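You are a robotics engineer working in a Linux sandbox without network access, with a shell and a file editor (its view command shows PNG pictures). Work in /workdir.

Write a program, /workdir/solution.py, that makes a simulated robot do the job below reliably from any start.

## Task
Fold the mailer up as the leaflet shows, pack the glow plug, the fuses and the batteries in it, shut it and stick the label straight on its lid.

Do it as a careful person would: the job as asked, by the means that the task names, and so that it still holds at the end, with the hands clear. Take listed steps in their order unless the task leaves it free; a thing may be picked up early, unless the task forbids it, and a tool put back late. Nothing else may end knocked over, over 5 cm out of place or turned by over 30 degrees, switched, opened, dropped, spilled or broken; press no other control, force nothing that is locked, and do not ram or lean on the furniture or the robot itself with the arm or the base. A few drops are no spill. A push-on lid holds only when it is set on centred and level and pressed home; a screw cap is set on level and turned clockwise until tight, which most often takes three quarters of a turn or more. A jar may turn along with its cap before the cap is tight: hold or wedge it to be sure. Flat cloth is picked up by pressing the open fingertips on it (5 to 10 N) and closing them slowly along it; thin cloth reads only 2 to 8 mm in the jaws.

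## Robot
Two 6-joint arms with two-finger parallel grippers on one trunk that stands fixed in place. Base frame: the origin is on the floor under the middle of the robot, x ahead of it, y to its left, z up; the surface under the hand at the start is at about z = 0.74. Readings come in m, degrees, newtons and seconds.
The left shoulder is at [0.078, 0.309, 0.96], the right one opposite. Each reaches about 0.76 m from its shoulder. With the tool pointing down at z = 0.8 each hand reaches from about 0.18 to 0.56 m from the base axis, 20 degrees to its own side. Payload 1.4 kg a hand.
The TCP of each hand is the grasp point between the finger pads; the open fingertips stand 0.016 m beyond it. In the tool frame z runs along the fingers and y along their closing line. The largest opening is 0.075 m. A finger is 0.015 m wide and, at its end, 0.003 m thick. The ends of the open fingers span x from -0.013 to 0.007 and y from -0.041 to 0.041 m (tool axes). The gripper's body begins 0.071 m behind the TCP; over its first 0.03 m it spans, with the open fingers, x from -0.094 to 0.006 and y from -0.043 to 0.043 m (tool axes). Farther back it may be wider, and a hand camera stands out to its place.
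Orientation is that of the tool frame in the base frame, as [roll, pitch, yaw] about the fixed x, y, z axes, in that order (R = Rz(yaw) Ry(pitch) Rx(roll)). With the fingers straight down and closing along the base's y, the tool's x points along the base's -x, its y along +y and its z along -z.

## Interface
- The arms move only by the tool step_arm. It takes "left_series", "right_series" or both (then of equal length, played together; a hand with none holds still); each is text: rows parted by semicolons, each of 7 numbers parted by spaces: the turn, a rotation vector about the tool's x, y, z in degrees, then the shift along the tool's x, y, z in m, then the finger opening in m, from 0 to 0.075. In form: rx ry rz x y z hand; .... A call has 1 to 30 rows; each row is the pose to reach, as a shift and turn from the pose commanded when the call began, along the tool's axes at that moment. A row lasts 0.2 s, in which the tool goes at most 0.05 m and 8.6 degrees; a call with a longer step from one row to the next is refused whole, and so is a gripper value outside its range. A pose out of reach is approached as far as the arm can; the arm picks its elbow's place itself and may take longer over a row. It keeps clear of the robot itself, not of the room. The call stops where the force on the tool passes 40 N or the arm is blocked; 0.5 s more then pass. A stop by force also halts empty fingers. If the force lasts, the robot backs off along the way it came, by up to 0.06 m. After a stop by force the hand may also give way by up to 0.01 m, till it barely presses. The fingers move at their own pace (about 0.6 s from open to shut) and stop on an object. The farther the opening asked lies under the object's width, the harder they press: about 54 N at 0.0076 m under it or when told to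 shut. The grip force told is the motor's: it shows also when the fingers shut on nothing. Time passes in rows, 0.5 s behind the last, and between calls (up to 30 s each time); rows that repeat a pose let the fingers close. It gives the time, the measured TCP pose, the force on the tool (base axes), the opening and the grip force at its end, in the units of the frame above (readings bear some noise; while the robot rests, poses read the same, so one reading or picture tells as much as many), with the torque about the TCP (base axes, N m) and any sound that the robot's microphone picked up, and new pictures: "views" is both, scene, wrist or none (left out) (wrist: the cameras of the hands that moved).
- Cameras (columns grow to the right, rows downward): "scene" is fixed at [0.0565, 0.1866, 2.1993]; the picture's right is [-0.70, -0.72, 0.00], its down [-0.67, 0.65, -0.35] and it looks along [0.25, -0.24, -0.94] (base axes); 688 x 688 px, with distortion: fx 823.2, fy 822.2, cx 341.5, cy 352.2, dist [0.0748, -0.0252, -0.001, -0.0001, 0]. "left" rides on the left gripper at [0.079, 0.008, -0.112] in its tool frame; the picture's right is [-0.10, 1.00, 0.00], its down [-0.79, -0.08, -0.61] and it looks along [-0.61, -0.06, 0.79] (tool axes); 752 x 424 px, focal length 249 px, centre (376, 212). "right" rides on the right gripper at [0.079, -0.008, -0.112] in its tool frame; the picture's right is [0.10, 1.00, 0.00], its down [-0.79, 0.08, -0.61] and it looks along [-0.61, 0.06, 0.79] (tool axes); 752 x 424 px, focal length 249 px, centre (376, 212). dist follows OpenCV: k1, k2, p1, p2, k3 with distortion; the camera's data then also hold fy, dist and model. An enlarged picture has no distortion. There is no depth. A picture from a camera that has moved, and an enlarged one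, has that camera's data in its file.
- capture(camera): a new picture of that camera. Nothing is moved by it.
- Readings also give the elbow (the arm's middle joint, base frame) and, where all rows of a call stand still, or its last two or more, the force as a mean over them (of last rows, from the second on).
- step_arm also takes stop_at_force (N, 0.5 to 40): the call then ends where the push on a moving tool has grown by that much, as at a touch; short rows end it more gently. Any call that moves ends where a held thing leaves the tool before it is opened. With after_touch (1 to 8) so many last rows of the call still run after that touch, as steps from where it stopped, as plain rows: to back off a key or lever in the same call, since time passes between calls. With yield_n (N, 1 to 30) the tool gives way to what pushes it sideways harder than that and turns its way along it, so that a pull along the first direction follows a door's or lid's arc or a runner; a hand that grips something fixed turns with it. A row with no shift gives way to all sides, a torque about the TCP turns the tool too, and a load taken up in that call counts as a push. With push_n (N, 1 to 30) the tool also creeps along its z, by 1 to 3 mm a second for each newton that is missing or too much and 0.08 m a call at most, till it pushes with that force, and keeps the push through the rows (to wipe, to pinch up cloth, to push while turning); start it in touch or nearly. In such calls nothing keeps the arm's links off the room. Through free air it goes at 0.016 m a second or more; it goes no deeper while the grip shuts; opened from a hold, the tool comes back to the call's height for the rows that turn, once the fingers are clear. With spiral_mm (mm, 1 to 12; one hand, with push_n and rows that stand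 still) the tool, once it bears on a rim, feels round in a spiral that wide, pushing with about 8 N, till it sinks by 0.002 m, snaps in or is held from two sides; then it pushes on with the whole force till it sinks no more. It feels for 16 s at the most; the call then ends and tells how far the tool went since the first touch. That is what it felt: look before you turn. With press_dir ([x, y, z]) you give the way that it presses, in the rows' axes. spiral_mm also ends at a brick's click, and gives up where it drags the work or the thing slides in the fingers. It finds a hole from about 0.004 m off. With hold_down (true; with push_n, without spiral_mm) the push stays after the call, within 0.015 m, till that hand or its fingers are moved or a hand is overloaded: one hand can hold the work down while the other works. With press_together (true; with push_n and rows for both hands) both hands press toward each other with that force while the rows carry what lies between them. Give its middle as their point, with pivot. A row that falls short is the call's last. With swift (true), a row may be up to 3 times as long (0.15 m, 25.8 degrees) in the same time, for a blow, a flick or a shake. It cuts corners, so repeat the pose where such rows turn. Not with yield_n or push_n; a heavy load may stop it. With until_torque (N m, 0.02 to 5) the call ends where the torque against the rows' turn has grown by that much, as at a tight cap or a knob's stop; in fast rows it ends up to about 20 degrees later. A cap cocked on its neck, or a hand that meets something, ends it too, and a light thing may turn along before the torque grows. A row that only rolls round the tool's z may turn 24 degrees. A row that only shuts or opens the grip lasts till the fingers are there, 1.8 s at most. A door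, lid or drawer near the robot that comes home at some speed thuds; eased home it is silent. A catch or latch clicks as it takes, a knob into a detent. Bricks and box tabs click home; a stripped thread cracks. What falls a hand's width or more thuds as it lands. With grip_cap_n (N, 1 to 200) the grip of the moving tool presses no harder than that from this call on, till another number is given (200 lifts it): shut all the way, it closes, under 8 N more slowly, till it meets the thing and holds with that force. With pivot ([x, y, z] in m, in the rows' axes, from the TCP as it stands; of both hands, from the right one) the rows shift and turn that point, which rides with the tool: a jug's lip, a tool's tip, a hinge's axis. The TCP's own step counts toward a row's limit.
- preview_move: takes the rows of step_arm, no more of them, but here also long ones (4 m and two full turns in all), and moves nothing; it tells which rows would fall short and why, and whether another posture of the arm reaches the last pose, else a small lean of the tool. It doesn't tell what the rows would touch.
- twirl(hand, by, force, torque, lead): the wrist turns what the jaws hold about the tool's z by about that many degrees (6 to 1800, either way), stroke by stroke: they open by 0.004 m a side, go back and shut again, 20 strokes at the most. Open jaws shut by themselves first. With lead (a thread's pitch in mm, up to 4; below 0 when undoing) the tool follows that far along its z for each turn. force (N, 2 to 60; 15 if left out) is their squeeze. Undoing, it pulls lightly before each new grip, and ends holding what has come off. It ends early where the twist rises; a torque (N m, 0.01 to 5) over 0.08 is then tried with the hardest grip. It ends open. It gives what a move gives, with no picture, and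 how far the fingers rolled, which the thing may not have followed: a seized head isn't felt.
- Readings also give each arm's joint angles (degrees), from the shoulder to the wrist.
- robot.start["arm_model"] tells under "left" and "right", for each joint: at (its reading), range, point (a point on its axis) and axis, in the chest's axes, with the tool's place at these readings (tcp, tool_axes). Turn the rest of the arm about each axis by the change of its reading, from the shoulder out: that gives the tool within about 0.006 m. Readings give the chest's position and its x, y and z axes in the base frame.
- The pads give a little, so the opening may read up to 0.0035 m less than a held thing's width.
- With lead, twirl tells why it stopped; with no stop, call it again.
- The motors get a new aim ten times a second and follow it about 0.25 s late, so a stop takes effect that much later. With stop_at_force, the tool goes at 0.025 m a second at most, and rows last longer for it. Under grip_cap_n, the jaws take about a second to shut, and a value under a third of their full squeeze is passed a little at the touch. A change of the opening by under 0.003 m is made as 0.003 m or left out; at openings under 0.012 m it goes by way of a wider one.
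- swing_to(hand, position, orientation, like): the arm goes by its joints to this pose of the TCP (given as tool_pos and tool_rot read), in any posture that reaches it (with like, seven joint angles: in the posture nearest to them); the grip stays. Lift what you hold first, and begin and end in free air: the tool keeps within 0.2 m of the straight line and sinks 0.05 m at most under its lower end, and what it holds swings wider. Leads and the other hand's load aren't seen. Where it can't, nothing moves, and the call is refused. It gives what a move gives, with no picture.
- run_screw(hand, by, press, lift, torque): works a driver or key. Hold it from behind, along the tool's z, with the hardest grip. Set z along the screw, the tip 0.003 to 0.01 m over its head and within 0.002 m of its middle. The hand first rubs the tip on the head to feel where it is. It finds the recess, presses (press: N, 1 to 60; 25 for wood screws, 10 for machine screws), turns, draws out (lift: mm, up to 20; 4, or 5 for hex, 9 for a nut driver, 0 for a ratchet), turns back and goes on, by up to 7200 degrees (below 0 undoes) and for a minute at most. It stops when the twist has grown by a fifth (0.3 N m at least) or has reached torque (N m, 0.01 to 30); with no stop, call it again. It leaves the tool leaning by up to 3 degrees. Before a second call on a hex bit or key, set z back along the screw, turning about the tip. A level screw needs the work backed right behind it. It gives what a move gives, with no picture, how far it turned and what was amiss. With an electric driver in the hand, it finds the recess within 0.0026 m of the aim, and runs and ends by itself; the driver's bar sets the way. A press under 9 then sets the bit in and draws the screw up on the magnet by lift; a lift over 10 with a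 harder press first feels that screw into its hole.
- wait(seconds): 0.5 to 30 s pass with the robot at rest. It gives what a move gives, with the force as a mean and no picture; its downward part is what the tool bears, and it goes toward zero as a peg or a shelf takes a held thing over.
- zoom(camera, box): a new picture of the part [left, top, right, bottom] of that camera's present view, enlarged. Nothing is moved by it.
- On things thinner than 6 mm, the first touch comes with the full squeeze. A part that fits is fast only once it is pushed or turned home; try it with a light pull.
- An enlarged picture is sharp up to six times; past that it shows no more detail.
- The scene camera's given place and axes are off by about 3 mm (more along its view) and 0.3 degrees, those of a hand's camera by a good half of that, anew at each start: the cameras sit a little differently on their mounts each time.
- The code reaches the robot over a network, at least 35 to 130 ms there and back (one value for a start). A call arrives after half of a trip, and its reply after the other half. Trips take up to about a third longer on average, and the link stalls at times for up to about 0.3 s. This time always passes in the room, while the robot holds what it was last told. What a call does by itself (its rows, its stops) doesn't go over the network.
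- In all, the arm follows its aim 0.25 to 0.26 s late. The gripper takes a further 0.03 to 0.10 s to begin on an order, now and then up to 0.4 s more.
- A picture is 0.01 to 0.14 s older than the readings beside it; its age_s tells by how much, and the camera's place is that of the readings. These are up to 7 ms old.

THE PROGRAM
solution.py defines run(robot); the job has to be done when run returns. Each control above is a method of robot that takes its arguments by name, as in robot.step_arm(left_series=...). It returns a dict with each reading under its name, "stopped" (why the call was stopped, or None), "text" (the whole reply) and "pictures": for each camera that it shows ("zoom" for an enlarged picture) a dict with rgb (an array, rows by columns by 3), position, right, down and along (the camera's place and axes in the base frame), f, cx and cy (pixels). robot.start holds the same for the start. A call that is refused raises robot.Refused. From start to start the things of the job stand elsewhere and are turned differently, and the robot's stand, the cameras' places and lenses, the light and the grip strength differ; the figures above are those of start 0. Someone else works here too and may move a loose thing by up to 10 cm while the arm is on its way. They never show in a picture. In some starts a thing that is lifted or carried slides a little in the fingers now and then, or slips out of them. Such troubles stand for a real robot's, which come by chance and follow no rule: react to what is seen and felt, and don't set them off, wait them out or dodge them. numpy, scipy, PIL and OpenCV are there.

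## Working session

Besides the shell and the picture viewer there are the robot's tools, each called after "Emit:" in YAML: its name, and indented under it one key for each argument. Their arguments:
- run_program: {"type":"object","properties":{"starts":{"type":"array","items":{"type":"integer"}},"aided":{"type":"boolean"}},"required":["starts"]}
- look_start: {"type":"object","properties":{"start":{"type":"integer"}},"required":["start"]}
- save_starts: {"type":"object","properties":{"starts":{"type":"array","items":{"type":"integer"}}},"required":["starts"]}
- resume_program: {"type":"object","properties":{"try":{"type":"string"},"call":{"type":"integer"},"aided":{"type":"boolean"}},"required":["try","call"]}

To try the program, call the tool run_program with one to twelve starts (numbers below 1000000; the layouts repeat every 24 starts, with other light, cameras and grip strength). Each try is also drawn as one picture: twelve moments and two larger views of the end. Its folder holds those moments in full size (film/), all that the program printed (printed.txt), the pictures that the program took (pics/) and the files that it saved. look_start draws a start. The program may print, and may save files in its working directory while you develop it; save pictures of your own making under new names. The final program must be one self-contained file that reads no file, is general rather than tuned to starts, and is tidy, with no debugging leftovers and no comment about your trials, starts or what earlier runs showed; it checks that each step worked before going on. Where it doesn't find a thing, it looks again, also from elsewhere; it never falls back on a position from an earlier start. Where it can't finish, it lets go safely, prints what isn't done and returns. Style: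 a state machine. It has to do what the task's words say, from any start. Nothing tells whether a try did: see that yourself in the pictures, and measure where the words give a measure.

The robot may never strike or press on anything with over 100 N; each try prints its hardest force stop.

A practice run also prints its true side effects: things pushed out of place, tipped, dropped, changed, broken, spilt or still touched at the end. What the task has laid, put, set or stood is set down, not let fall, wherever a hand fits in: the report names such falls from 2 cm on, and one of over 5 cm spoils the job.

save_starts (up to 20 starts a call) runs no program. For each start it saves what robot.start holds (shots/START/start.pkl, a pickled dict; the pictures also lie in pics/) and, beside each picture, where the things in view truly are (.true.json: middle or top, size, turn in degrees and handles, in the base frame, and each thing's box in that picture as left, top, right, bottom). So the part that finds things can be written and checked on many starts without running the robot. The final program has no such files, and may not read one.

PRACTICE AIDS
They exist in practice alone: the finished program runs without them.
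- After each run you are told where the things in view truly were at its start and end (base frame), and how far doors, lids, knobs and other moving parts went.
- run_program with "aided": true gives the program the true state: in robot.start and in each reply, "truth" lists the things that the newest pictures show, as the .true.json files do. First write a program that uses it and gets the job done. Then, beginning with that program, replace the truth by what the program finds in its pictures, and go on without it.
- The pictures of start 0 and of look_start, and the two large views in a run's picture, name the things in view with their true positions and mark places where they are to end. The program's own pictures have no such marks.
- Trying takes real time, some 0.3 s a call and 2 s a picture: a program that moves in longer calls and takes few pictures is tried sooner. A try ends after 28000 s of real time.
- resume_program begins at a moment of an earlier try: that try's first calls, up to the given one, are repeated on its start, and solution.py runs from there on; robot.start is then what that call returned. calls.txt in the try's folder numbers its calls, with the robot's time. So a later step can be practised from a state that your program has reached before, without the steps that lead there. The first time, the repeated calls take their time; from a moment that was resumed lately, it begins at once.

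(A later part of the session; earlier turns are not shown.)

```bash
cd /workdir; cat src/40_skills.py
```

```text
# ---------------------------------------------------------------- skills

HOLD = 22       # the force with which a hand holds the mailer down
DRAG = 10       # that with which a fingertip bears on what it drags


def shelf_distance(X):
    """How near points come to the shelf that the robot's arms stand on."""
    return np.max([X[:, 0] - 155, abs(X[:, 1]) - 425, X[:, 2] - 170], 0).min()


def apart(X, Y):
    return cKDTree(X).query(Y)[0].min()


def longest(tracks):
    """Of hands, each with a track, the first with the longest one."""
    arm, track = max(tracks, key=lambda entry: len(entry[1]))
    if len(track) < 2:
        raise Trouble('the mailer is out of reach')
    return arm, track


class Worker:
    """The movements that the job is made of. Poses are given in the mailer's frame."""

    def __init__(self, robot):
        self.rig = Rig(robot)
        self.left, self.right = self.rig.arms['left'], self.rig.arms['right']
        self.hand = {1: self.right, -1: self.left}
        self.mailer = Tracker(self.rig)
        self.angles = self.mailer.angles
        self.cartons, self.label = goods(), Label()
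        self.things = self.cartons + [self.label]
        self.near, self.far = 330, 625      # from where to where ahead of the robot the table is known to be free

    def at(self, T):
        return self.mailer.M @ T

    def way(self, v):
        return self.mailer.M[:3, :3] @ v

    def where(self, arm):
        return inv(self.mailer.M) @ arm.true_pose()

    @staticmethod
    def up(arm, height):
        """The path on which a hand eases off and rises to a height."""
        path = Path(arm).by(NO_FORCE, rows=1 + int(np.linalg.norm(arm.force) > 8))
        rise = height - path.pose[2, 3]
        return path.by(UP * rise) if rise > 3 else path

    def room(self, X, but=None):
        """How near points come to the robot's own shelf or the things on the table."""
        things = [thing.distance(X).min() for thing in self.things if thing.T is not None and thing is not but]
        return min([shelf_distance(X)] + things)

    def clearance(self, arm, poses, shape=None, but=None):
        """How near a hand in these poses comes to the mailer or to anything else."""
        X = np.vstack([arm.body(T, shape) for T in poses])
        return min(self.room(X, but), card_distance(self.angles, apply(inv(self.mailer.M), X)))

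    def other(self, arm):
        return self.left if arm is self.right else self.right

    def nearest_first(self):
        return (self.left, self.right) if self.mailer.M[1, 3] > 0 else (self.right, self.left)

    def route(self, arm, T, height=80, alone=True):
        """A path that rises to a height and goes on to a pose of the base frame, by a detour where it must."""
        other = self.other(arm).body(self.other(arm).true_pose())

        def room(poses):
            hands = [apart(arm.body(step), other) - 14 for step in poses if alone]
            return min([self.clearance(arm, poses)] + hands)

        start = self.up(arm, height).pose
        enough = min(22, room([start, T]) - 3)
        detours = [np.zeros(3), UP * 70, self.way([0, -110, 0]), np.array([-70, 0, 30]), np.array([-110, 0, 90]), np.array([0, 90 * arm.side, 20])]
        ways = [(shifted(start, a), shifted(T, b)) for a in detours for b in detours]
        paths = []
        for A, B in sorted(ways, key=lambda w: gap(start, w[0])[0] + gap(*w)[0] + gap(w[1], T)[0]):
            path = self.up(arm, height).grip(0)
            first = len(path.rows) - 1
            if all(max(gap(start, step)) <= 1 or arm.posture(step) is not None for step in (A, B, T)):
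                for step in (A, B, T):
                    if max(gap(path.pose, step)) > 1.5:
                        path.swing(step)
                paths.append((room([arm.forward(row[0]) for row in path.rows[first:]]), path))
                if paths[-1][0] >= enough:
                    break
        if not paths:
            raise Trouble('the %s hand cannot reach its place' % arm.name)
        return max(paths, key=lambda entry: entry[0])[1]

    def go(self, *goals, height=80, **options):
        """Takes hands to poses of the base frame. One waits for the other as long as it takes to keep them apart."""
        paths = [self.route(arm, T, height, len(goals) == 1) for arm, T in goals]
        if len(paths) == 2:
            tracks = [[path.arm.body(path.arm.forward(row[0])) for row in path.rows] for path in paths]

            def merit(delay):
                n = max(map(len, tracks)) + abs(delay)
                rows = [np.clip(np.arange(n) - max(0, way * delay), 0, len(track) - 1) for track, way in zip(tracks, (1, -1))]
                return min(45, *[apart(tracks[0][i], tracks[1][j]) for i, j in zip(*rows)]) - abs(delay) / 10

            delay = max((0, 4, -4, 9, -9, len(tracks[1]), -len(tracks[0])), key=merit)
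            paths[delay < 0].rows[:0] = paths[delay < 0].rows[:1] * abs(delay)
        self.rig.play(*paths, **options)
        for arm, T in goals:
            if arm.slack or gap(arm.true_pose(), T)[0] > 25:
                LOG('RESYNC', arm.name, arm.slack, (arm.true_pose() - T)[:3, 3])
                self.rig.swing_to(arm, arm.aim - arm.offset)

    def park(self, *arms):
        """Takes hands out to their own sides, from where their cameras overlook the mailer."""
        y = np.clip(self.mailer.M[1, 3], -100, 140)
        self.go(*[(arm, pose([300, y + 305 * arm.side, 190], attitude(130 * arm.side, (150 * arm.side, 12)))) for arm in arms])

    def look(self):
        """Checks the mailer's place and creases with the hands' cameras."""
        if not self.mailer.observe(*map(self.rig.picture, HANDS)):
            raise Trouble('the mailer is not to be seen')

    def approach(self, height, *goals, **options):
        """Takes hands to this height above their places and looks; again if the mailer has been moved."""
        for _ in range(3):
            before = self.mailer.M
            self.go(*[(arm, self.at(raised(T, height))) for arm, T in goals], height=max(height, 80), **options)
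            self.look()
            if max(gap(before, self.mailer.M)) < 15:
                return
        raise Trouble('the mailer does not lie still')

    def hold(self, arm, T, force, against=NO_FORCE):
        """A hand comes down on the card and presses."""
        T = self.at(T)
        against = self.way(against)
        path = Path(arm).grip(0).to(shifted(T, UP * 12), rows=3).dwell().to(T, -UP * 2, rows=2).dwell()
        self.rig.play(path.to(T, (against - UP * force) / 2, rows=2))
        if abs(arm.true_pose()[2, 3] - T[2, 3]) > 14:
            raise Trouble('the %s hand did not come down on the card' % arm.name)
        excess = np.clip(arm.felt[2] - force / 2, -4, 10)
        self.rig.play(Path(arm).to(T, against - UP * (force - excess), rows=2))
        REP('hold', arm)

    def pinch(self, arm, T, depth=45, force=30):
        """Takes a panel between the fingers."""
        self.rig.play(Path(arm).grip(30).to(self.at(shifted(T, -T[:3, 2] * depth)), rows=2).to(self.at(T), step=15))
        self.rig.settle(arm, self.at(T), 2.5)
        self.rig.play(Path(arm).grip(0).dwell(3), grip_cap_n=force)
        REP('pinched', arm)
        if arm.width < 1:
            raise Trouble('the fingers missed the card')

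    def unpinch(self, arm):
        path = Path(arm).to(arm.true_pose(), rows=2).grip(30).dwell(3)
        self.rig.play(path.by(-path.pose[:3, 2] * 60), grip_cap_n=200)

    def clamp(self, arm, sign):
        """Draws the ears at one side together, which stands the front and the back wall upright."""
        bias = 0
        for _ in range(5):
            walls = np.array([self.angles[name] for name in WALLS])
            reach = next((r for r in range(35, 45) if on_ears(self.angles, sign, r)[1] < OPEN), 45)
            path = Path(arm)
            for t in np.r_[0, 0, np.linspace(0, 1, 9)]:
                T, opening = on_ears({**self.angles, **dict(zip(WALLS, walls + t * (94 - walls)))}, sign, reach)
                above = not path.rows
                path.grip(opening).to(self.at(shifted(T, [0, bias, 10 * above])), -UP * min(14, 1.5 * len(path.rows)), rows=1 + 2 * above)
            self.rig.play(path.dwell())
            REP('clamped', arm)
            self.mailer.expect({name: 88 for name in WALLS}, UNSURE)
            self.look()
            front, back = (self.angles[name] for name in WALLS)
            if min(front, back) > 85:
                return
            bias += np.clip(0.25 * (front - back), -2.5, 2.5)
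            self.rig.play(self.up(arm, 80))
            self.mailer.expect({name: min(self.angles[name], 76) for name in WALLS}, 6)
            self.look()
        raise Trouble('the front and the back wall do not come upright')

    def withdraw(self, height, *arms):
        self.rig.play(*[self.up(arm, height) for arm in arms])
        self.look()

    def touch(self, move):
        """One hand holds the mailer, and the other comes against the card where the bend begins."""
        arm, holder, bend = self.hand[move.sign], self.hand[-move.sign], move.bend
        touch, aside = bend.pose(bend.start), bend.aside(bend.start)
        beside = shifted(touch, aside * (9 if isinstance(bend, Lift) else 12))
        above = shifted(beside, -touch[:3, 2] * 55)
        if move.holding == 'pinch':
            self.go((arm, self.at(pose([move.sign * 170, 0, 170], leaning(0, 45, move.sign)))))
            self.approach(90, (holder, move.held))
            self.pinch(holder, move.held)
            self.rig.play(Path(holder).to(holder.true_pose(), -UP * 14, rows=2))
            self.approach(80, (arm, above))
        elif move.holding == 'clamp':
            self.approach(90, (holder, move.held), (arm, above))
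            self.clamp(holder, -move.sign)
        else:
            self.approach(80, (holder, move.held), (arm, above))
            self.hold(holder, move.held, np.clip(4.5 * bend.push, 19, HOLD), aside * min(6, 2 + bend.inward))
        self.mailer.expect({name: self.angles[name] for name in bend.outcome(bend.start)}, 5)
        self.mailer.expect({bend.crease: bend.start}, UNSURE)
        height = touch[2, 3] - standing(touch[:3, :3], 0, 0, 0, bend.opening(bend.start))[2, 3]
        down = -UP * np.interp(height, [0, 3], [3.5 if isinstance(bend, Lift) else 1, 0])
        path = Path(arm).grip(bend.opening(bend.start)).to(self.at(above)).to(self.at(blend(above, beside, 0.75))).to(self.at(beside), down, rows=2)
        self.rig.play(path.to(self.at(touch), down - self.way(aside) * bend.inward, rows=3).dwell())
        error = self.where(arm)[:3, 3] - touch[:3, 3]
        LOG('touch', bend.crease, error, 'F', self.mailer.M[:3, :3].T @ arm.felt)
        if isinstance(bend, Lift):
            bend.shift = np.clip(error, -6, 6)

    def follow(self, arm, bend, start, goal):
        path = Path(arm)
        for angle in np.linspace(start, goal, int((goal - start) / 11) + 2)[1:]:
            path.grip(bend.opening(angle)).to(self.at(bend.pose(angle)), self.way(bend.force(angle)), 10 if isinstance(bend, Lift) else 30)
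        return path

    def stroke(self, arm, bend, goal):
        """Bends a crease towards the goal, harder while the fingers lag behind, and tells the angle reached."""
        angles = np.arange(bend.start, goal + 30)
        places = np.array([bend.pose(angle)[:3, 3] for angle in angles])
        marks = [bend.start] + [mark for mark in (60, 100, 125) if bend.start + 20 < mark < goal - 12] + [goal] * 4
        for start, mark in zip(marks, marks[1:]):
            self.rig.play(self.follow(arm, bend, start, mark))
            here = self.where(arm)[:3, 3]
            misses = np.linalg.norm(places - here, axis=1)
            reached = angles[misses.argmin()]
            REP('   stroke %.0f/%.0f off %.0f push %.1f out %.1f' % (reached, mark, misses.min(), bend.push, bend.outward), arm)
            if misses.min() > 32 or reached > goal - 2 - bend.inward / 2:
                break
            along, across = bend.directions(reached)
            bend.push += np.clip(0.2 * (bend.pose(mark)[:3, 3] - here) @ across, -1, 2)
            if reached > 50:
                bend.outward += np.clip(0.2 * (places[misses.argmin()] - here) @ along, -1, 1.5)
        return reached

    def release(self, arm, bend, angle):
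        """The fingers go back with the card until it stays, and get clear of it."""
        path, rest = Path(arm), bend.left_at(angle)
        for step in np.linspace(angle, rest, int((angle - rest) / 15) + 2)[1:]:
            path.to(self.at(shifted(bend.pose(step), bend.aside(step) * 12 * isinstance(bend, Lift))))
        self.mailer.expect(bend.outcome(angle), 6)
        self.rig.play(path.by(self.way(bend.aside(rest)) * 12).by(-path.pose[:3, 2] * 55))

    def fold(self, move):
        """Bends a crease past the angle at which it is to stay, lets it set, and looks at it."""
        arm, holder = self.hand[move.sign], self.hand[-move.sign]
        self.touch(move)
        reached = self.stroke(arm, move.bend, move.goal)
        if move.goal > 60:
            self.rig.wait(3)
            REP('   dwell', arm)
        self.release(arm, move.bend, reached)
        if move.holding == 'pinch':
            self.withdraw(90, arm)
            self.unpinch(holder)
        else:
            self.withdraw(90, arm, holder)

    def prise(self, move):
        """Presses on the card, draws the other finger in to a flat panel's edge, and tips the hand back."""
        arm, bend = self.hand[move.sign], move.bend
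        self.park(self.other(arm))
        self.approach(50, (arm, bend.first))
        T = self.at(bend.first)
        self.rig.play(Path(arm).grip(OPEN).to(shifted(T, UP * 8), rows=3))
        self.rig.settle(arm, shifted(T, UP * 8))
        self.rig.play(Path(arm).to(T, -UP * 2, rows=2).to(T, -UP * 20, rows=3).dwell())
        self.rig.play(Path(arm).grip(OPEN - 13).dwell(3), grip_cap_n=30)
        REP('prise', arm)
        bend.first, bend.width = pose(self.where(arm)[:3, 3], bend.first[:3, :3]), arm.width
        rest = bend.left_at(move.goal)
        path = Path(arm).grip(OPEN - 17).dwell()
        for angle in np.linspace(bend.start, move.goal, 8)[1:]:
            path.to(self.at(bend.pose(angle)), -UP * np.interp(angle, [10, 30], [20, 12]))
        self.rig.play(path.dwell(2), grip_cap_n=15)
        REP('prised', arm)
        self.mailer.expect({bend.crease: rest}, UNSURE)
        path = Path(arm).to(self.at(bend.pose(rest)), -UP * 4)
        self.rig.play(path.grip(OPEN).dwell(2).by(self.way(AWAY[bend.panel]) * 4).by(UP * 60), grip_cap_n=200)
        self.look()

    def roll(self, move):
        """Raises a side, rolls it in and draws its tabs into their slots. Tells how many of them clicked."""
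        arm, holder, roll = self.hand[move.sign], self.hand[-move.sign], move.bend
        self.touch(move)
        self.rig.play(self.follow(arm, roll, roll.start, 220).dwell(2))
        REP('curled', arm)
        self.rig.play(self.follow(arm, roll, 220, move.goal).dwell())
        REP('rolled', arm)
        before, here = self.rig.clicks, arm.true_pose()[:3, 3]
        here[2] = min(here[2], 20)
        for pinch in (8, 6, 10, 5, 8):
            if self.squeeze(arm, roll.sign, here):
                self.draw_down(arm, pinch)
            if self.rig.clicks > before:
                break
            self.rig.play(Path(arm).to(arm.true_pose()).grip(arm.width + 6).dwell())
        self.rig.play(Path(arm).to(arm.true_pose(), rows=2).grip(arm.width + 22).dwell(2))
        self.rig.play(self.up(arm, 80 if self.rig.clicks > before else 115), grip_cap_n=200)
        REP('up', arm)
        self.mailer.know(roll.outcome(move.goal), 3)
        if self.rig.clicks == before:
            self.mailer.expect({roll.crease: 57, roll.top: 50, roll.panel: 62}, UNSURE)
        self.withdraw(80, holder)
        return self.rig.clicks - before

    def squeeze(self, arm, sign, place):
        """Shuts a double wall, and tells whether it did. The hand rocks outward meanwhile, which lifts the tabs over the base."""
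        inward, outward, upright = (pose(place, self.way(leaning(31, lean, sign))) for lean in (-7, 4, 0))
        self.rig.play(Path(arm).to(inward, step=10).grip(0).dwell(2).to(outward, rows=3).dwell().to(upright).dwell(), grip_cap_n=25)
        REP('squeezed', arm)
        return arm.width < 11

    def draw_down(self, arm, pinch):
        """Grips a shut double wall so lightly that the fingers slide down it, and take the inner wall along."""
        self.rig.play(Path(arm).to(arm.true_pose()).grip(arm.width + 4).dwell())
        self.rig.play(Path(arm).grip(0).dwell(4), grip_cap_n=pinch)
        REP('regripped %d' % pinch, arm)
        self.rig.play(Path(arm).by(-UP * 2, force=-UP * 21, rows=5).dwell())
        REP('slid', arm)

    def seat(self, arm, sign, y):
        """Presses a double wall down by its top, which drives its tabs home."""
        T = standing(leaning(28, 0, sign), sign * 88.5, y, WALL + 1)
        self.approach(85, (arm, T))
        self.hold(arm, T, 18)
        self.rig.play(Path(arm).dwell(3))
        self.withdraw(85, arm)

    def crease_flap(self, arm, holder, sign):
        """Takes the flap between the fingers and turns it over as far as the wrist allows."""
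        def grasp(lid, flap):
            return self.at(on_flap({**self.angles, 'lid': lid, 'flap': flap}, sign))

        def through(*stages):
            path = Path(arm)
            for lid, flap in between(stages):
                path.to(grasp(lid, flap))
            return path

        T = on_flap(self.angles, sign)
        self.approach(80, (arm, shifted(T, -T[:3, 2] * 55)), (holder, on_wall(-sign)))
        self.hold(holder, on_wall(-sign), 20)
        start = self.angles['lid'], self.angles['flap']
        self.pinch(arm, on_flap(self.angles, sign), 52)
        far = next(flap for flap in range(104, 60, -2) if arm.solve(grasp(-14, flap + 4), arm.aim)[1] < 1)
        self.rig.play(through(start, (-14, far)).dwell(2))
        REP('turned %d' % far, arm)
        self.rig.wait(2)
        self.rig.play(through((-14, far), (0, KEPT * far)))
        self.unpinch(arm)
        self.mailer.expect({'flap': KEPT * far, 'lid': 0}, UNSURE)
        self.withdraw(90, holder)

    def astride(self, arm, sign, panel, *stages):
        """The path through stages of lid angle, flap angle, the hand's lean, its opening and its downward push."""
        path = Path(arm)
        for lid, flap, lean, opening, push in between(stages):
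            T = on_corner({**self.angles, 'lid': lid, 'flap': flap}, sign, lean, opening, panel)
            path.grip(opening).to(self.at(T), -UP * push)
        return path

    def tuck(self, arm, sign):
        """Pinches the corner of lid and flap, and brings it down so that the flap goes in behind the front wall."""
        self.approach(0, (arm, shifted(on_corner(self.angles, sign, 10, 46, 'flap'), UP * 30)))
        lid, flap = self.angles['lid'], self.angles['flap']
        T = self.at(on_corner(self.angles, sign, 10, 46, 'flap'))
        self.rig.play(Path(arm).grip(46).to(shifted(T, UP * 15), rows=3))
        self.rig.settle(arm, shifted(T, UP * 15), 2)
        self.rig.play(Path(arm).to(T, -UP, rows=2))
        REP('landed', arm)
        self.rig.play(self.astride(arm, sign, 'flap', (lid, flap, 10, 46, 1), (max(lid, 5), flap + 15, 10, 46, 5), (max(lid, 8), 95, 8, 46, 5),
                                   (max(lid, 14), 118, 3, 44, 5), (max(lid, 24), 120, 0, 36, 5), (max(lid, 30), 132, 5, 26, 3), (45, 132, 20, 26, 2.5),
                                   (72, 130, 45, 26, 2)), grip_cap_n=15)
        REP('over', arm)
        self.rig.play(self.astride(arm, sign, 'lid', (72, 130, 45, 26, 2), (76, 100, 18, 36, 3), (80, 95, 15, 56, 4), (91, 90, 15, 56, 14)).dwell(3), grip_cap_n=200)
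        self.rig.play(self.up(arm, 140))
        self.mailer.expect({'lid': 88, 'flap': 90}, UNSURE)
        self.look()

    def passable(self, arm, poses):
        """These poses, up to the first in which a hand cannot work on the mailer."""
        def fits(T):
            home, X = arm.points[0] - T[:3, 3], arm.body(T, UPPER_POINTS)
            return (T[0, 3] > self.near and abs(wrap(bearing(T[:3, 0]) - bearing(home))) < 120 and np.linalg.norm(home[:2]) < 575
                    and X[:, 2].min() > 15 and shelf_distance(X) > 30 and self.room(arm.body(T)) > 12
                    and all(arm.posture(step) is not None for step in (T, raised(T, 90))))

        return list(takewhile(fits, poses))

    def trail(self, arm, spot, course):
        """The poses in which a fingertip can follow a spot of the mailer along a course, as far as it can."""
        places, best = [apply(M, spot) for M in course], []
        home = bearing(arm.points[0] - places[0])
        for lean, camera in product((22, 36, 10, 50), (0, 50 * arm.side, -50 * arm.side, 95 * arm.side, -95 * arm.side)):
            poses = [standing(attitude(home + camera, (home, lean)), *place) for place in places]
            if len(best) < len(poses) and self.passable(arm, [poses[len(best)]]) and self.clearance(arm, poses[:1], UPPER_POINTS) > 12:
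                best = max(best, self.passable(arm, poses), key=len)
        return best

    def land(self, *tracks):
        """Sets shut fingers down, with care, at the starts of their tracks, and presses."""
        self.rig.play(*[Path(arm).grip(0).to(shifted(track[0], UP * 12), rows=3) for arm, track in tracks])
        for arm, track in tracks:
            self.rig.settle(arm, shifted(track[0], UP * 12), 2)
        self.rig.play(*[Path(arm).to(track[0], -UP * 2, rows=2).to(track[0], -UP * DRAG, rows=3).dwell() for arm, track in tracks])
        LOG('landed', *[((arm.true_pose() - track[0])[:3, 3], arm.felt) for arm, track in tracks])

    def haul(self, *tracks, down=0.0):
        """Hands follow their tracks in step, pressing down with this force, and make up for their lag in the end."""
        paths = [Path(arm) for arm, _ in tracks]
        for path, (_, track) in zip(paths, tracks):
            for A, B in zip(track, track[1:]):
                step = (B - A)[:3, 3]
                path.to(B, down * (0.5 * step / max(np.linalg.norm(step), 8) - UP), 45, rows=2)
        self.rig.play(*[path.dwell() for path in paths])
        for _ in range(2):
            lags = [(arm, (track[-1] - arm.true_pose())[:3, 3] * [1, 1, 0]) for arm, track in tracks]
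            REP('hauling lag %s' % [round(np.linalg.norm(lag)) for _, lag in lags], *[arm for arm, _ in lags])
            if not 5 < max(np.linalg.norm(lag) for _, lag in lags) < 40:
                break
            self.rig.play(*[Path(arm).by(lag, force=arm.force, rows=2).dwell() for arm, lag in lags])

    def lift_off(self, *arms):
        """Hands that have slid something relax where they are, and rise."""
        self.rig.play(*[Path(arm).to(arm.true_pose(), rows=3).by(UP * 80) for arm in arms])

    def reach_for(self, *tracks):
        """Takes hands above the starts of their tracks. Tells whether the mailer still lies where it did, and the tracks as they now lie."""
        before = self.mailer.M
        self.approach(90, *[(arm, inv(before) @ track[0]) for arm, track in tracks])
        if max(gap(before, self.mailer.M)) > 20:
            return []
        return [(arm, [self.at(inv(before) @ T) for T in track]) for arm, track in tracks]

    def steer(self, course):
        """Takes the mailer by its front wall along a course of poses, as far as one grip reaches."""
        tracks = [(arm, self.passable(arm, [M @ on_front(self.angles, camera, 18, 15) for M in course]))
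                  for camera in (0, 180) for arm in self.nearest_first()]
        arm, track = longest(tracks)
        G = inv(course[0]) @ track[0]
        self.park(self.other(arm))
        if self.reach_for((arm, track)):
            self.pinch(arm, G, force=20)
            held, start = shifted(G, (self.where(arm) - G)[:3, 3] * [1, 1, 0]), arm.true_pose()
            self.haul((arm, [M @ held for M in course[:len(track)]]))
            self.mailer.follow(held[:3, 3], arm.true_pose()[:3, 3], turn_of((arm.true_pose() @ inv(start))[:3, :3])[2])
            self.unpinch(arm)
            self.look()

    def slide(self, course):
        """Slides the mailer along a straight course with a fingertip, as far as it reaches."""
        arm, track = longest((arm, self.trail(arm, spot, course)) for spot in flat_spots(self.angles)[:4] for arm in self.nearest_first())
        self.park(self.other(arm))
        self.drag_mailer((arm, track))

    def swivel(self, course):
        """Turns the mailer along a course with a fingertip of each hand, as far as they reach."""
        def clear(ends):
            lines = [np.linspace(arm.points[0], T[:3, 3], 12)[:, :2] for arm, T in zip(arms, ends)]
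            return apart(*lines) > 170 and apart(*[arm.body(T) for arm, T in zip(arms, ends)]) > 60

        arms, options = (self.left, self.right), []
        for pair in product(*[[self.trail(arm, spot, course[:9]) for spot in flat_spots(self.angles)] for arm in arms]):
            steps = list(takewhile(clear, zip(*pair)))
            if len(steps) > 1:
                options.append((len(steps) * gap(*steps[0])[0], steps))
        if not options:
            raise Trouble('the mailer is out of reach')
        self.drag_mailer(*zip(arms, zip(*max(options, key=lambda option: option[0])[1])))

    def drag_mailer(self, *tracks):
        """Fingertips drag the mailer along their tracks. It slips a little under them."""
        LOG('tracks', *[(arm.name, (inv(self.mailer.M) @ track[0])[:2, 3], track[0][:2, 3], track[-1][:2, 3], len(track), round(bearing(track[0][:3, 0])), round(np.degrees(np.arccos(-track[0][2, 2])))) for arm, track in tracks])
        if tracks := self.reach_for(*tracks):
            self.land(*tracks)
            before = np.array([arm.true_pose()[:3, 3] for arm, _ in tracks])
            self.haul(*tracks, down=DRAG)
            after = before + 0.8 * ([arm.true_pose()[:3, 3] for arm, _ in tracks] - before)
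            twist = wrap(bearing(after[-1] - after[0]) - bearing(before[-1] - before[0]))
            self.mailer.follow(apply(inv(self.mailer.M), before.mean(0)), after.mean(0), twist)
            LOG('hauled', self.mailer.x[24:27], true_place())
            self.lift_off(*[arm for arm, _ in tracks])
            self.look()
```

```bash
cd /workdir; cat src/50_plan.py src/60_job.py
```

```text
# ---------------------------------------------------------------- room to work in

CLOSING_PLACE = flat_pose(424, -5, -90)
AMPLE, ENOUGH = 24, 11              # the margin that a move is planned with, and that it is still made with


def legs(*stops):
    """Poses, close together, that lead from each stop to the next."""
    poses = [stops[0]]
    for A, B in zip(stops, stops[1:]):
        distance, angle = gap(A, B)
        poses += [blend(A, B, t) for t in np.linspace(0, 1, int(np.ceil(max(distance / 22, angle / 6) - 0.05)) + 1)[1:]]
    return poses


def card_points(angles, poses):
    """Points on the edges of the mailer in each of these poses."""
    X = edge_places(angles, slice(None, None, 4), np.zeros(len(EDGE_PANEL[::4])))[0]
    return np.array([apply(M, X) for M in poses])


class Planner(Packer):
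    """Finds the places at which the mailer can be worked on, and the ways to get it there and the cartons out of the way."""

    def __init__(self, robot):
        super().__init__(robot)
        self.side = 1           # where the lid lies while the front and the back wall are raised
        self.sites = {}         # by the name of a move: the mailer's place for it, and the points that it sweeps

    def swept(self, M, keys, angles):
        return np.vstack([self.hand[sign].body(M @ T) for sign, T in keys] + [card_points(angles, [M])[0]])

    def margin(self, M, keys, angles=None):
        """How well hands reach these poses with the mailer at M, and keep off the shelf and the feeder."""
        margins = []
        for sign, T in keys:
            arm = self.hand[sign]
            q = arm.posture(M @ T)
            if q is None:
                return -100
            margins.append(3 * np.minimum(q - arm.low, arm.high - q).min())
        X = self.swept(M, keys, angles or self.angles)
        return min(*margins, shelf_distance(X), self.label.distance(X).min())

    def site(self, moves, places, start):
        """The place at which the most of these moves can be made in a row, and their number."""
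        def merit(M):
            margins = []
            for move in moves:
                margins.append(self.margin(M, move.keys, move.bend.rest))
                if margins[-1] < AMPLE:
                    break
            good = [margin for margin in margins if margin >= AMPLE]
            distance, angle = gap(start, M)
            return len(good), min(good + [45] if good else margins) - distance / 12 - angle

        (count, _), M = max(((merit(M), M) for M in places), key=lambda entry: entry[0])
        return M, max(count, 1)

    def plan(self):
        """Chooses the mailer's places for all moves up to the rolled sides."""
        M = self.mailer.M
        ahead = card_points(self.angles, [M])[..., 0]
        self.near, self.far = min(self.near, ahead.min() + 25), max(self.far, ahead.max() + 5)
        options = []
        for side in (1, -1):
            moves, angles = rehearse(self.angles, lambda angles: wall_move(angles, side))
            places = [flat_pose(405, y, 90 - 90 * side) for y in range(-80, 161, 20)]
            first, count = self.site(moves, places, M)
            options.append(((count, -gap(M, first)[1]), side, moves, places))
        _, self.side, moves, places = max(options, key=lambda option: option[0])
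        stages = [(moves, places), (rehearse(angles, lambda angles: ear_move(angles) or side_move(angles))[0],
                                    [flat_pose(x, y, -90) for x in (400, 420) for y in range(40, 201, 20)])]
        for moves, places in stages:
            while moves:
                goal, count = self.site(moves, places, M)
                way = card_points(moves[0].bend.rest, self.course(M, goal, moves[0].bend.rest)).reshape(-1, 3)
                for move in moves[:count]:
                    X = np.vstack([way, self.swept(goal, move.keys, move.bend.rest)])
                    self.sites[move.name], way = (goal, X[X[:, 2] < 50]), way[:0]
                LOG('site', goal[:2, 3], bearing(goal[:3, 0]), [move.name for move in moves[:count]])
                M, moves = goal, moves[count:]

    def course(self, M, goal, angles):
        """The mailer's poses on its way to a goal. Without a handle it slides or turns, and turns only where there is room."""
        if has_handle(angles):
            return legs(M, goal)
        start, end = M @ MIDDLE, goal @ MIDDLE
        distance, angle = gap(M, goal)
        if angle < (12 if distance > 25 else 4):
            return legs(M, shifted(M, (goal - M)[:3, 3]))
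        pivots = [T[:3, 3] for T in (start, end) if 380 < T[0, 3] < 475 and -60 < T[1, 3] < 170]
        options = []
        for pivot in pivots + [(x, y, 0) for x in (390, 415, 440, 465) for y in range(-40, 161, 25)]:
            poses = [T @ inv(MIDDLE) for T in legs(start, pose(pivot, start[:3, :3]), pose(pivot, end[:3, :3]), end)]
            X = card_points(angles, poses)
            lack = (np.maximum(0, 28 - self.label.distance(X).min(1)) + np.maximum(0, X[..., 0].max(1) - self.far)
                    + np.maximum(0, 160 - X[..., 0].min(1)))
            slides = sum(np.linalg.norm(T[:3, 3] - pivot) > 1 for T in (start, end))
            options.append((len(poses) + 12 * slides + lack.sum() / 2, poses))
        return min(options, key=lambda option: option[0])[1]

    def in_the_way(self, X):
        return [carton for carton in self.cartons if not carton.packed and carton.T is not None and carton.distance(X).min() < 24]

    def way_out(self, carton, zone, later):
        """What it costs to drag a carton out of a zone, and better out of a later one too; and the fingers' poses for it."""
        card = card_points(self.angles, [self.mailer.M])[0]
        others = np.vstack([other.rim() for other in self.cartons if other is not carton and other.T is not None] + [UP * 1000])
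        least = [min(limit, carton.distance(X).min() - 1) for X, limit in ((card, 6), (others, 12))]
        options = []
        for x in range(int(np.clip(carton.T[0, 3], 310, 365)), 580, 22):
            for y in range(170, 525, 22):
                way = legs(carton.T, pose([x, y, carton.height], carton.T[:3, :3]))
                near = [np.array([carton.distance(X, T).min() for T in way]) for X in (card, others)]
                if len(way) > 1 and near[0].min() >= max(least[0], 0.5):
                    lacks = [(38 - carton.distance(X, way[-1]).min()) * weight for X, weight in ((zone, 30), (later, 5), (others, 10))]
                    options.append((22 * len(way) + np.maximum(lacks, 0).sum() + 300 * (near[1].min() < least[1]), way))
        for cost, way in sorted(options, key=lambda option: option[0])[:40]:
            if self.carton_grasp(carton, way[-1]) is not None:
                poses = self.dragging(carton, way)
                if poses:
                    return cost, poses
        return np.inf, None

    def label_plan(self):
        """The way of holding the label, and the mailer's place, that leave the most room for peeling and laying it."""
        M, options = self.mailer.M, []
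        places = [M] + [pose([425, y, 0], M[:3, :3]) for y in (0, -45, -90, -130)]
        for style in [(camera, lean, tilt) for tilt in (45, 33) for camera in (180, 0) for lean in (0, 20, -20, 40)]:
            poses = [self.label.T @ T for T in peeling(style)]
            postures = [self.right.posture(T) for T in poses]
            if any(q is None for q in postures):
                continue
            reach = min(3 * np.minimum(postures - self.right.low, self.right.high - postures).min(),
                        shelf_distance(np.vstack([self.right.body(T) for T in poses])))
            keys = [(1, T) for T in laying(style)[::3] + [shifted(laying(style)[0], UP * 45), BESIDE_LABEL]]
            keys += [(-1, T) for T in (on_label(10, 40), on_label(10, -38), shifted(on_label(10, 40), UP * 60))]
            hands = apart(self.left.body(M @ on_label(8, 34)), self.right.body(M @ laying(style)[-1]))
            for place in places:
                merit = min(reach, self.margin(place, keys), hands - 25, 30) - gap(M, place)[0] / 25 - abs(style[1]) / 10 - (45 - style[2]) / 3
                options.append((merit, style, place))
        if not options:
            raise Trouble('the label is out of reach')
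        LOG('label plan', max(options, key=lambda option: option[0])[:2])
        return max(options, key=lambda option: option[0])[1:]


# ---------------------------------------------------------------- the job

class GiveUp(Exception):
    """A step has failed too often."""


class Job(Planner):
    """The state machine. Each state does one thing and names the next state; take_stock goes by what has been seen."""

    def __init__(self, robot):
        super().__init__(robot)
        self.attempts = Counter()
        self.wanted = None          # the course on which the mailer is to be moved
        self.corrections = 0        # how many short moves of the mailer have been made in a row
        self.blocking = None        # the cartons to be moved, and the zone that they are to leave
        self.tabs = Counter()       # by a side's sign: how many of its two tabs have clicked home
        self.inspected = False
        self.style = None           # how the label is held
        self.label_state = 'on the feeder'

    def run(self):
        state = 'survey'
        try:
            while state != 'done':
                state = self.step(state)
        except GiveUp as reason:
            print('Stopped:', reason)
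            self.leave()
        for _, work in self.undone():
            print('Not done:', work)

    def step(self, state):
        try:
            return getattr(self, state)()
        except (Trouble, self.rig.robot.Refused) as trouble:
            LOG('TROUBLE', state, trouble)
            self.attempt('trouble in ' + state, 8, str(trouble))
            return 'recover'

    def attempt(self, name, limit, reason='it does not succeed'):
        """Counts an attempt at something, and tells how many went before."""
        self.attempts[name] += 1
        if self.attempts[name] > limit:
            raise GiveUp('%s: %s' % (name, reason))
        return self.attempts[name] - 1

    def undone(self):
        """The states whose work is not done, in their order, each with its work."""
        angles, shut = self.angles, self.angles['lid'] > 80
        steps = [('raise_walls', 'raising the front and the back wall', wall_move(angles, self.side)),
                 ('fold_ears', 'folding the ears in', ear_move(angles)),
                 ('seat_tabs', 'pressing the tabs home', self.unseated()),
                 ('roll_sides', 'rolling the side walls in', side_move(angles)),
                 ('pack', 'packing the goods', not all(carton.packed for carton in self.cartons)),
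                 ('fold_wings', 'folding the wings of the lid', not shut and wing_move(angles)),
                 ('fold_flap', 'folding the tuck flap', not shut and angles['flap'] < 42),
                 ('shut_lid', 'shutting the lid', not shut),
                 ('peel_label', 'peeling the label off', self.label_state == 'on the feeder'),
                 ('lay_label', 'laying the label on the lid', self.label_state in ('on the feeder', 'in the hand')),
                 ('smooth_label', 'sticking the label down straight', self.label_state != 'stuck')]
        return [(state, work) for state, work, pending in steps if pending]

    def unseated(self):
        return [sign for sign in SIDES if rolled(self.angles, sign) and self.tabs[sign] < 2]

    def take_stock(self):
        return (self.undone() + [('finish', '')])[0][0]

    # -------- getting ready

    def survey(self):
        pictures = {name: Picture(data, name) for name, data in self.rig.robot.start['pictures'].items()}
        self.mailer.place(450, 0, 0)
        self.mailer.place(*self.mailer.search(pictures['scene'], (450, 0, 0), 200, 180), 6, 3)
        self.mailer.observe(pictures['scene'])
        self.mailer.observe(pictures['left'], pictures['right'])
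        for thing in self.things:
            self.spot(thing, pictures['scene'])
        for arm in self.hand.values():
            self.rig.swing_to(arm, arm.posture(pose([330, 250 * arm.side, 170], attitude(150 * arm.side))))
        self.look()
        return 'lay_plan'

    def lay_plan(self):
        missing = [thing for thing in self.things if thing.T is None]
        if missing:
            self.find(*missing)
            self.park(self.left, self.right)
        self.plan()
        return 'take_stock'

    def head_for(self, goal, X=None):
        """The state that brings the mailer nearer to a goal, or clears the way there and the points X of cartons."""
        self.wanted = self.course(self.mailer.M, goal, self.angles)
        zone = card_points(self.angles, self.wanted).reshape(-1, 3)
        return self.clear(zone if X is None else np.vstack([zone, X])) or 'move_mailer'

    def clear(self, zone):
        """The state that clears a zone of cartons, or None if there are none in it."""
        self.blocking = self.in_the_way(zone), zone
        return 'move_carton' if self.blocking[0] else None

    def move_carton(self):
        self.attempt('moving the cartons', 24)
        cartons, zone = self.blocking
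        later = np.vstack([zone] + [X for name, (_, X) in self.sites.items() if name not in self.attempts and not self.inspected])
        ways = [(*self.way_out(carton, zone, later), carton) for carton in cartons]
        _, poses, carton = min(ways, key=lambda way: way[0])
        if poses is None:
            raise Trouble('the %s cannot be moved' % carton.name)
        LOG('drag', carton.name, poses[0][:2, 3], poses[-1][:2, 3], [round(way[0]) for way in ways if way[1]])
        if self.right.true_pose()[1, 3] > -150:
            self.park(self.right)
        self.drag(carton, poses)
        return 'take_stock'

    def move_mailer(self):
        self.attempt('moving the mailer', 20)
        LOG('move', self.wanted[0][:2, 3], bearing(self.wanted[0][:3, 0]), '->', self.wanted[-1][:2, 3], bearing(self.wanted[-1][:3, 0]))
        course = self.wanted
        self.corrections = self.corrections + 1 if len(course) < 4 else 0
        turns = [gap(A, B)[1] > 0.1 for A, B in zip(course, course[1:])]
        leg = course[:(turns + [not turns[0]]).index(not turns[0]) + 1]
        if has_handle(self.angles):
            self.steer(course)
        elif turns[0]:
            self.swivel(leg)
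        else:
            self.slide(leg)
        return 'take_stock'

    def lies_at(self, goal, distance, angle):
        """Whether the mailer lies within these bounds of a goal. They widen with each small correction that falls short."""
        return (gap(self.mailer.M, goal) < np.array([distance, angle]) * (1 + self.corrections / 4)).all()

    def make_room(self, move):
        """The state that makes room for a move, or None if it can be made where the mailer lies."""
        M, goal = self.mailer.M, self.sites[move.name][0]
        if self.lies_at(goal, np.inf, 13) and self.margin(M, move.keys) > (0 if self.lies_at(goal, 12, 5) else ENOUGH):
            return self.clear(self.swept(M, move.keys, self.angles))
        return self.head_for(goal, self.swept(goal, move.keys, self.angles))

    def make_ready_to_close(self):
        """The state that brings the mailer to where it is packed and shut, or None if it is there."""
        return None if self.lies_at(CLOSING_PLACE, 20, 7) else self.head_for(CLOSING_PLACE)

    # -------- folding

    def make(self, move):
        if state := self.make_room(move):
            return state
        self.attempt(move.name, 5)
        if isinstance(move.bend, Roll):
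            self.count_tabs(move.sign, self.roll(move))
        elif isinstance(move.bend, Prise):
            self.prise(move)
        else:
            self.fold(move)
        return 'take_stock'

    def raise_walls(self):
        return self.make(wall_move(self.angles, self.side))

    def fold_ears(self):
        return self.make(ear_move(self.angles))

    def roll_sides(self):
        return self.make(side_move(self.angles))

    def seat_tabs(self):
        sign = self.unseated()[0]
        before, clicks = self.attempt('the tabs on the ' + SIDES[sign], 8), self.rig.clicks
        self.seat(self.hand[sign], sign, (0, -26, 22)[before % 3])
        self.count_tabs(sign, self.rig.clicks - clicks + 2 * (before % 3 == 2))
        return 'take_stock'

    def count_tabs(self, sign, clicks):
        """Two tabs in their slots lock a side, and two locked sides the walls between them."""
        self.tabs[sign] += clicks
        if self.tabs[sign] >= 2 and rolled(self.angles, sign):
            self.mailer.know(double_wall(sign), 0)
        if min(self.tabs[1], self.tabs[-1]) >= 2 and not side_move(self.angles):
            self.mailer.know(dict.fromkeys(WALLS, 90), 0)

    # -------- packing

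    def pack(self):
        if self.load:
            return 'set_carton_in'
        if state := self.make_ready_to_close():
            return state
        loose = [carton for carton in self.cartons if not carton.packed]
        if not self.inspected or any(carton.T is None for carton in loose):
            self.park(self.left)
            self.go((self.right, self.at(shifted(on_wall(1), [60, -10, 90]))))
            self.find(*loose)
            self.inspected = True
        next_ones = loose[:1] if loose[0].in_front else loose
        for carton in next_ones:
            G = self.carton_grasp(carton, carton.T)
            if G is not None:
                self.attempt('picking up the ' + carton.name, 8)
                self.pick(carton, G)
                return 'pack'
        self.blocking = next_ones, card_points(self.angles, [self.mailer.M])[0]
        return 'move_carton'

    def set_carton_in(self):
        self.set_in()
        return 'check_packing'

    def check_packing(self):
        T = self.inspect()
        alone = not any(carton.packed for carton in self.cartons[1:])
        if T is not None and self.cartons[0].packed and alone and T[1, 3] > -24 and self.attempt('making room inside', 9) < 3:
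            self.nudge(T)
            return 'check_packing'
        for carton in self.cartons:
            carton.T = None if carton.packed else carton.T
        return 'take_stock'

    # -------- shutting and labelling

    def fold_wings(self):
        if state := self.make_ready_to_close():
            return state
        move = wing_move(self.angles)
        self.attempt(move.name, 4)
        self.fold(move)
        return 'take_stock'

    def fold_flap(self):
        if state := self.make_ready_to_close():
            return state
        self.attempt('folding the flap', 4)
        self.crease_flap(self.right, self.left, 1)
        return 'take_stock'

    def shut_lid(self):
        self.attempt('shutting the lid', 4)
        self.tuck(self.right, 1)
        return 'take_stock'

    def peel_label(self):
        self.style, place = self.label_plan()
        if not self.lies_at(place, 20, 5):
            return self.head_for(place)
        self.attempt('peeling the label', 6)
        self.park(self.left)
        if self.peel(self.style):
            self.label_state = 'in the hand'
        return 'take_stock'

    def lay_label(self):
        self.attempt('laying the label', 3)
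        self.lay(self.style)
        self.label_state = 'on the lid'
        return 'take_stock'

    def smooth_label(self):
        self.attempt('smoothing the label', 2, 'it is not seen to lie straight on the lid')
        self.smooth()
        T = self.label_on_lid()
        if T is not None and abs(wrap(bearing(T[:3, 0]), 180)) < 10:
            self.label_state = 'stuck'
        return 'take_stock'

    def finish(self):
        self.park(self.left, self.right)
        self.look()
        return 'take_stock' if self.undone() else 'done'

    # -------- when something has gone wrong

    def let_go(self, arm):
        """A hand that carries nothing eases off, opens if it grips the card, and backs away."""
        path = Path(arm).to(arm.true_pose(), rows=2)
        if arm.width > 1:
            path.grip(max(arm.opening, arm.width + 14)).dwell(3)
        self.rig.play(path.by(UP * 25 - path.pose[:3, 2] * 35 if path.pose[2, 3] < 150 else -path.pose[:3, 2] * 35))
        self.rig.play(self.up(arm, 110))

    def recover(self):
        """Gets the hands clear and looks at everything afresh."""
        if self.load and self.left.width < 5:
            self.load, self.left.shape = None, HAND_POINTS
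        busy = [self.left] * bool(self.load) + [self.right] * (self.label_state == 'in the hand')
        for arm in self.hand.values():
            if arm not in busy:
                self.let_go(arm)
        self.park(self.left, self.right)
        self.mailer.expect({name: self.angles[name] for name in WALLS + ('lid', 'flap') if self.angles[name] > 8}, UNSURE)
        self.mailer.disturb(10, 4)
        self.look()
        if not self.sites:
            return 'lay_plan'
        if self.load:
            return 'take_stock'
        if self.inspected and not all(carton.packed for carton in self.cartons):
            self.inspected = False
            return 'check_packing'
        self.find(*[carton for carton in self.cartons if not carton.packed])
        return 'take_stock'

    def leave(self):
        """Sets down what is held, and takes the hands away."""
        try:
            if self.load:
                self.go((self.left, shifted(self.load[1], UP * 30)))
                self.unload(self.load[1])
            for arm in self.hand.values():
                self.let_go(arm)
            self.park(self.left, self.right)
        except (Trouble, self.rig.robot.Refused) as trouble:
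            print('The hands are not clear:', trouble)


def run(robot):
    Job(robot).run()
```

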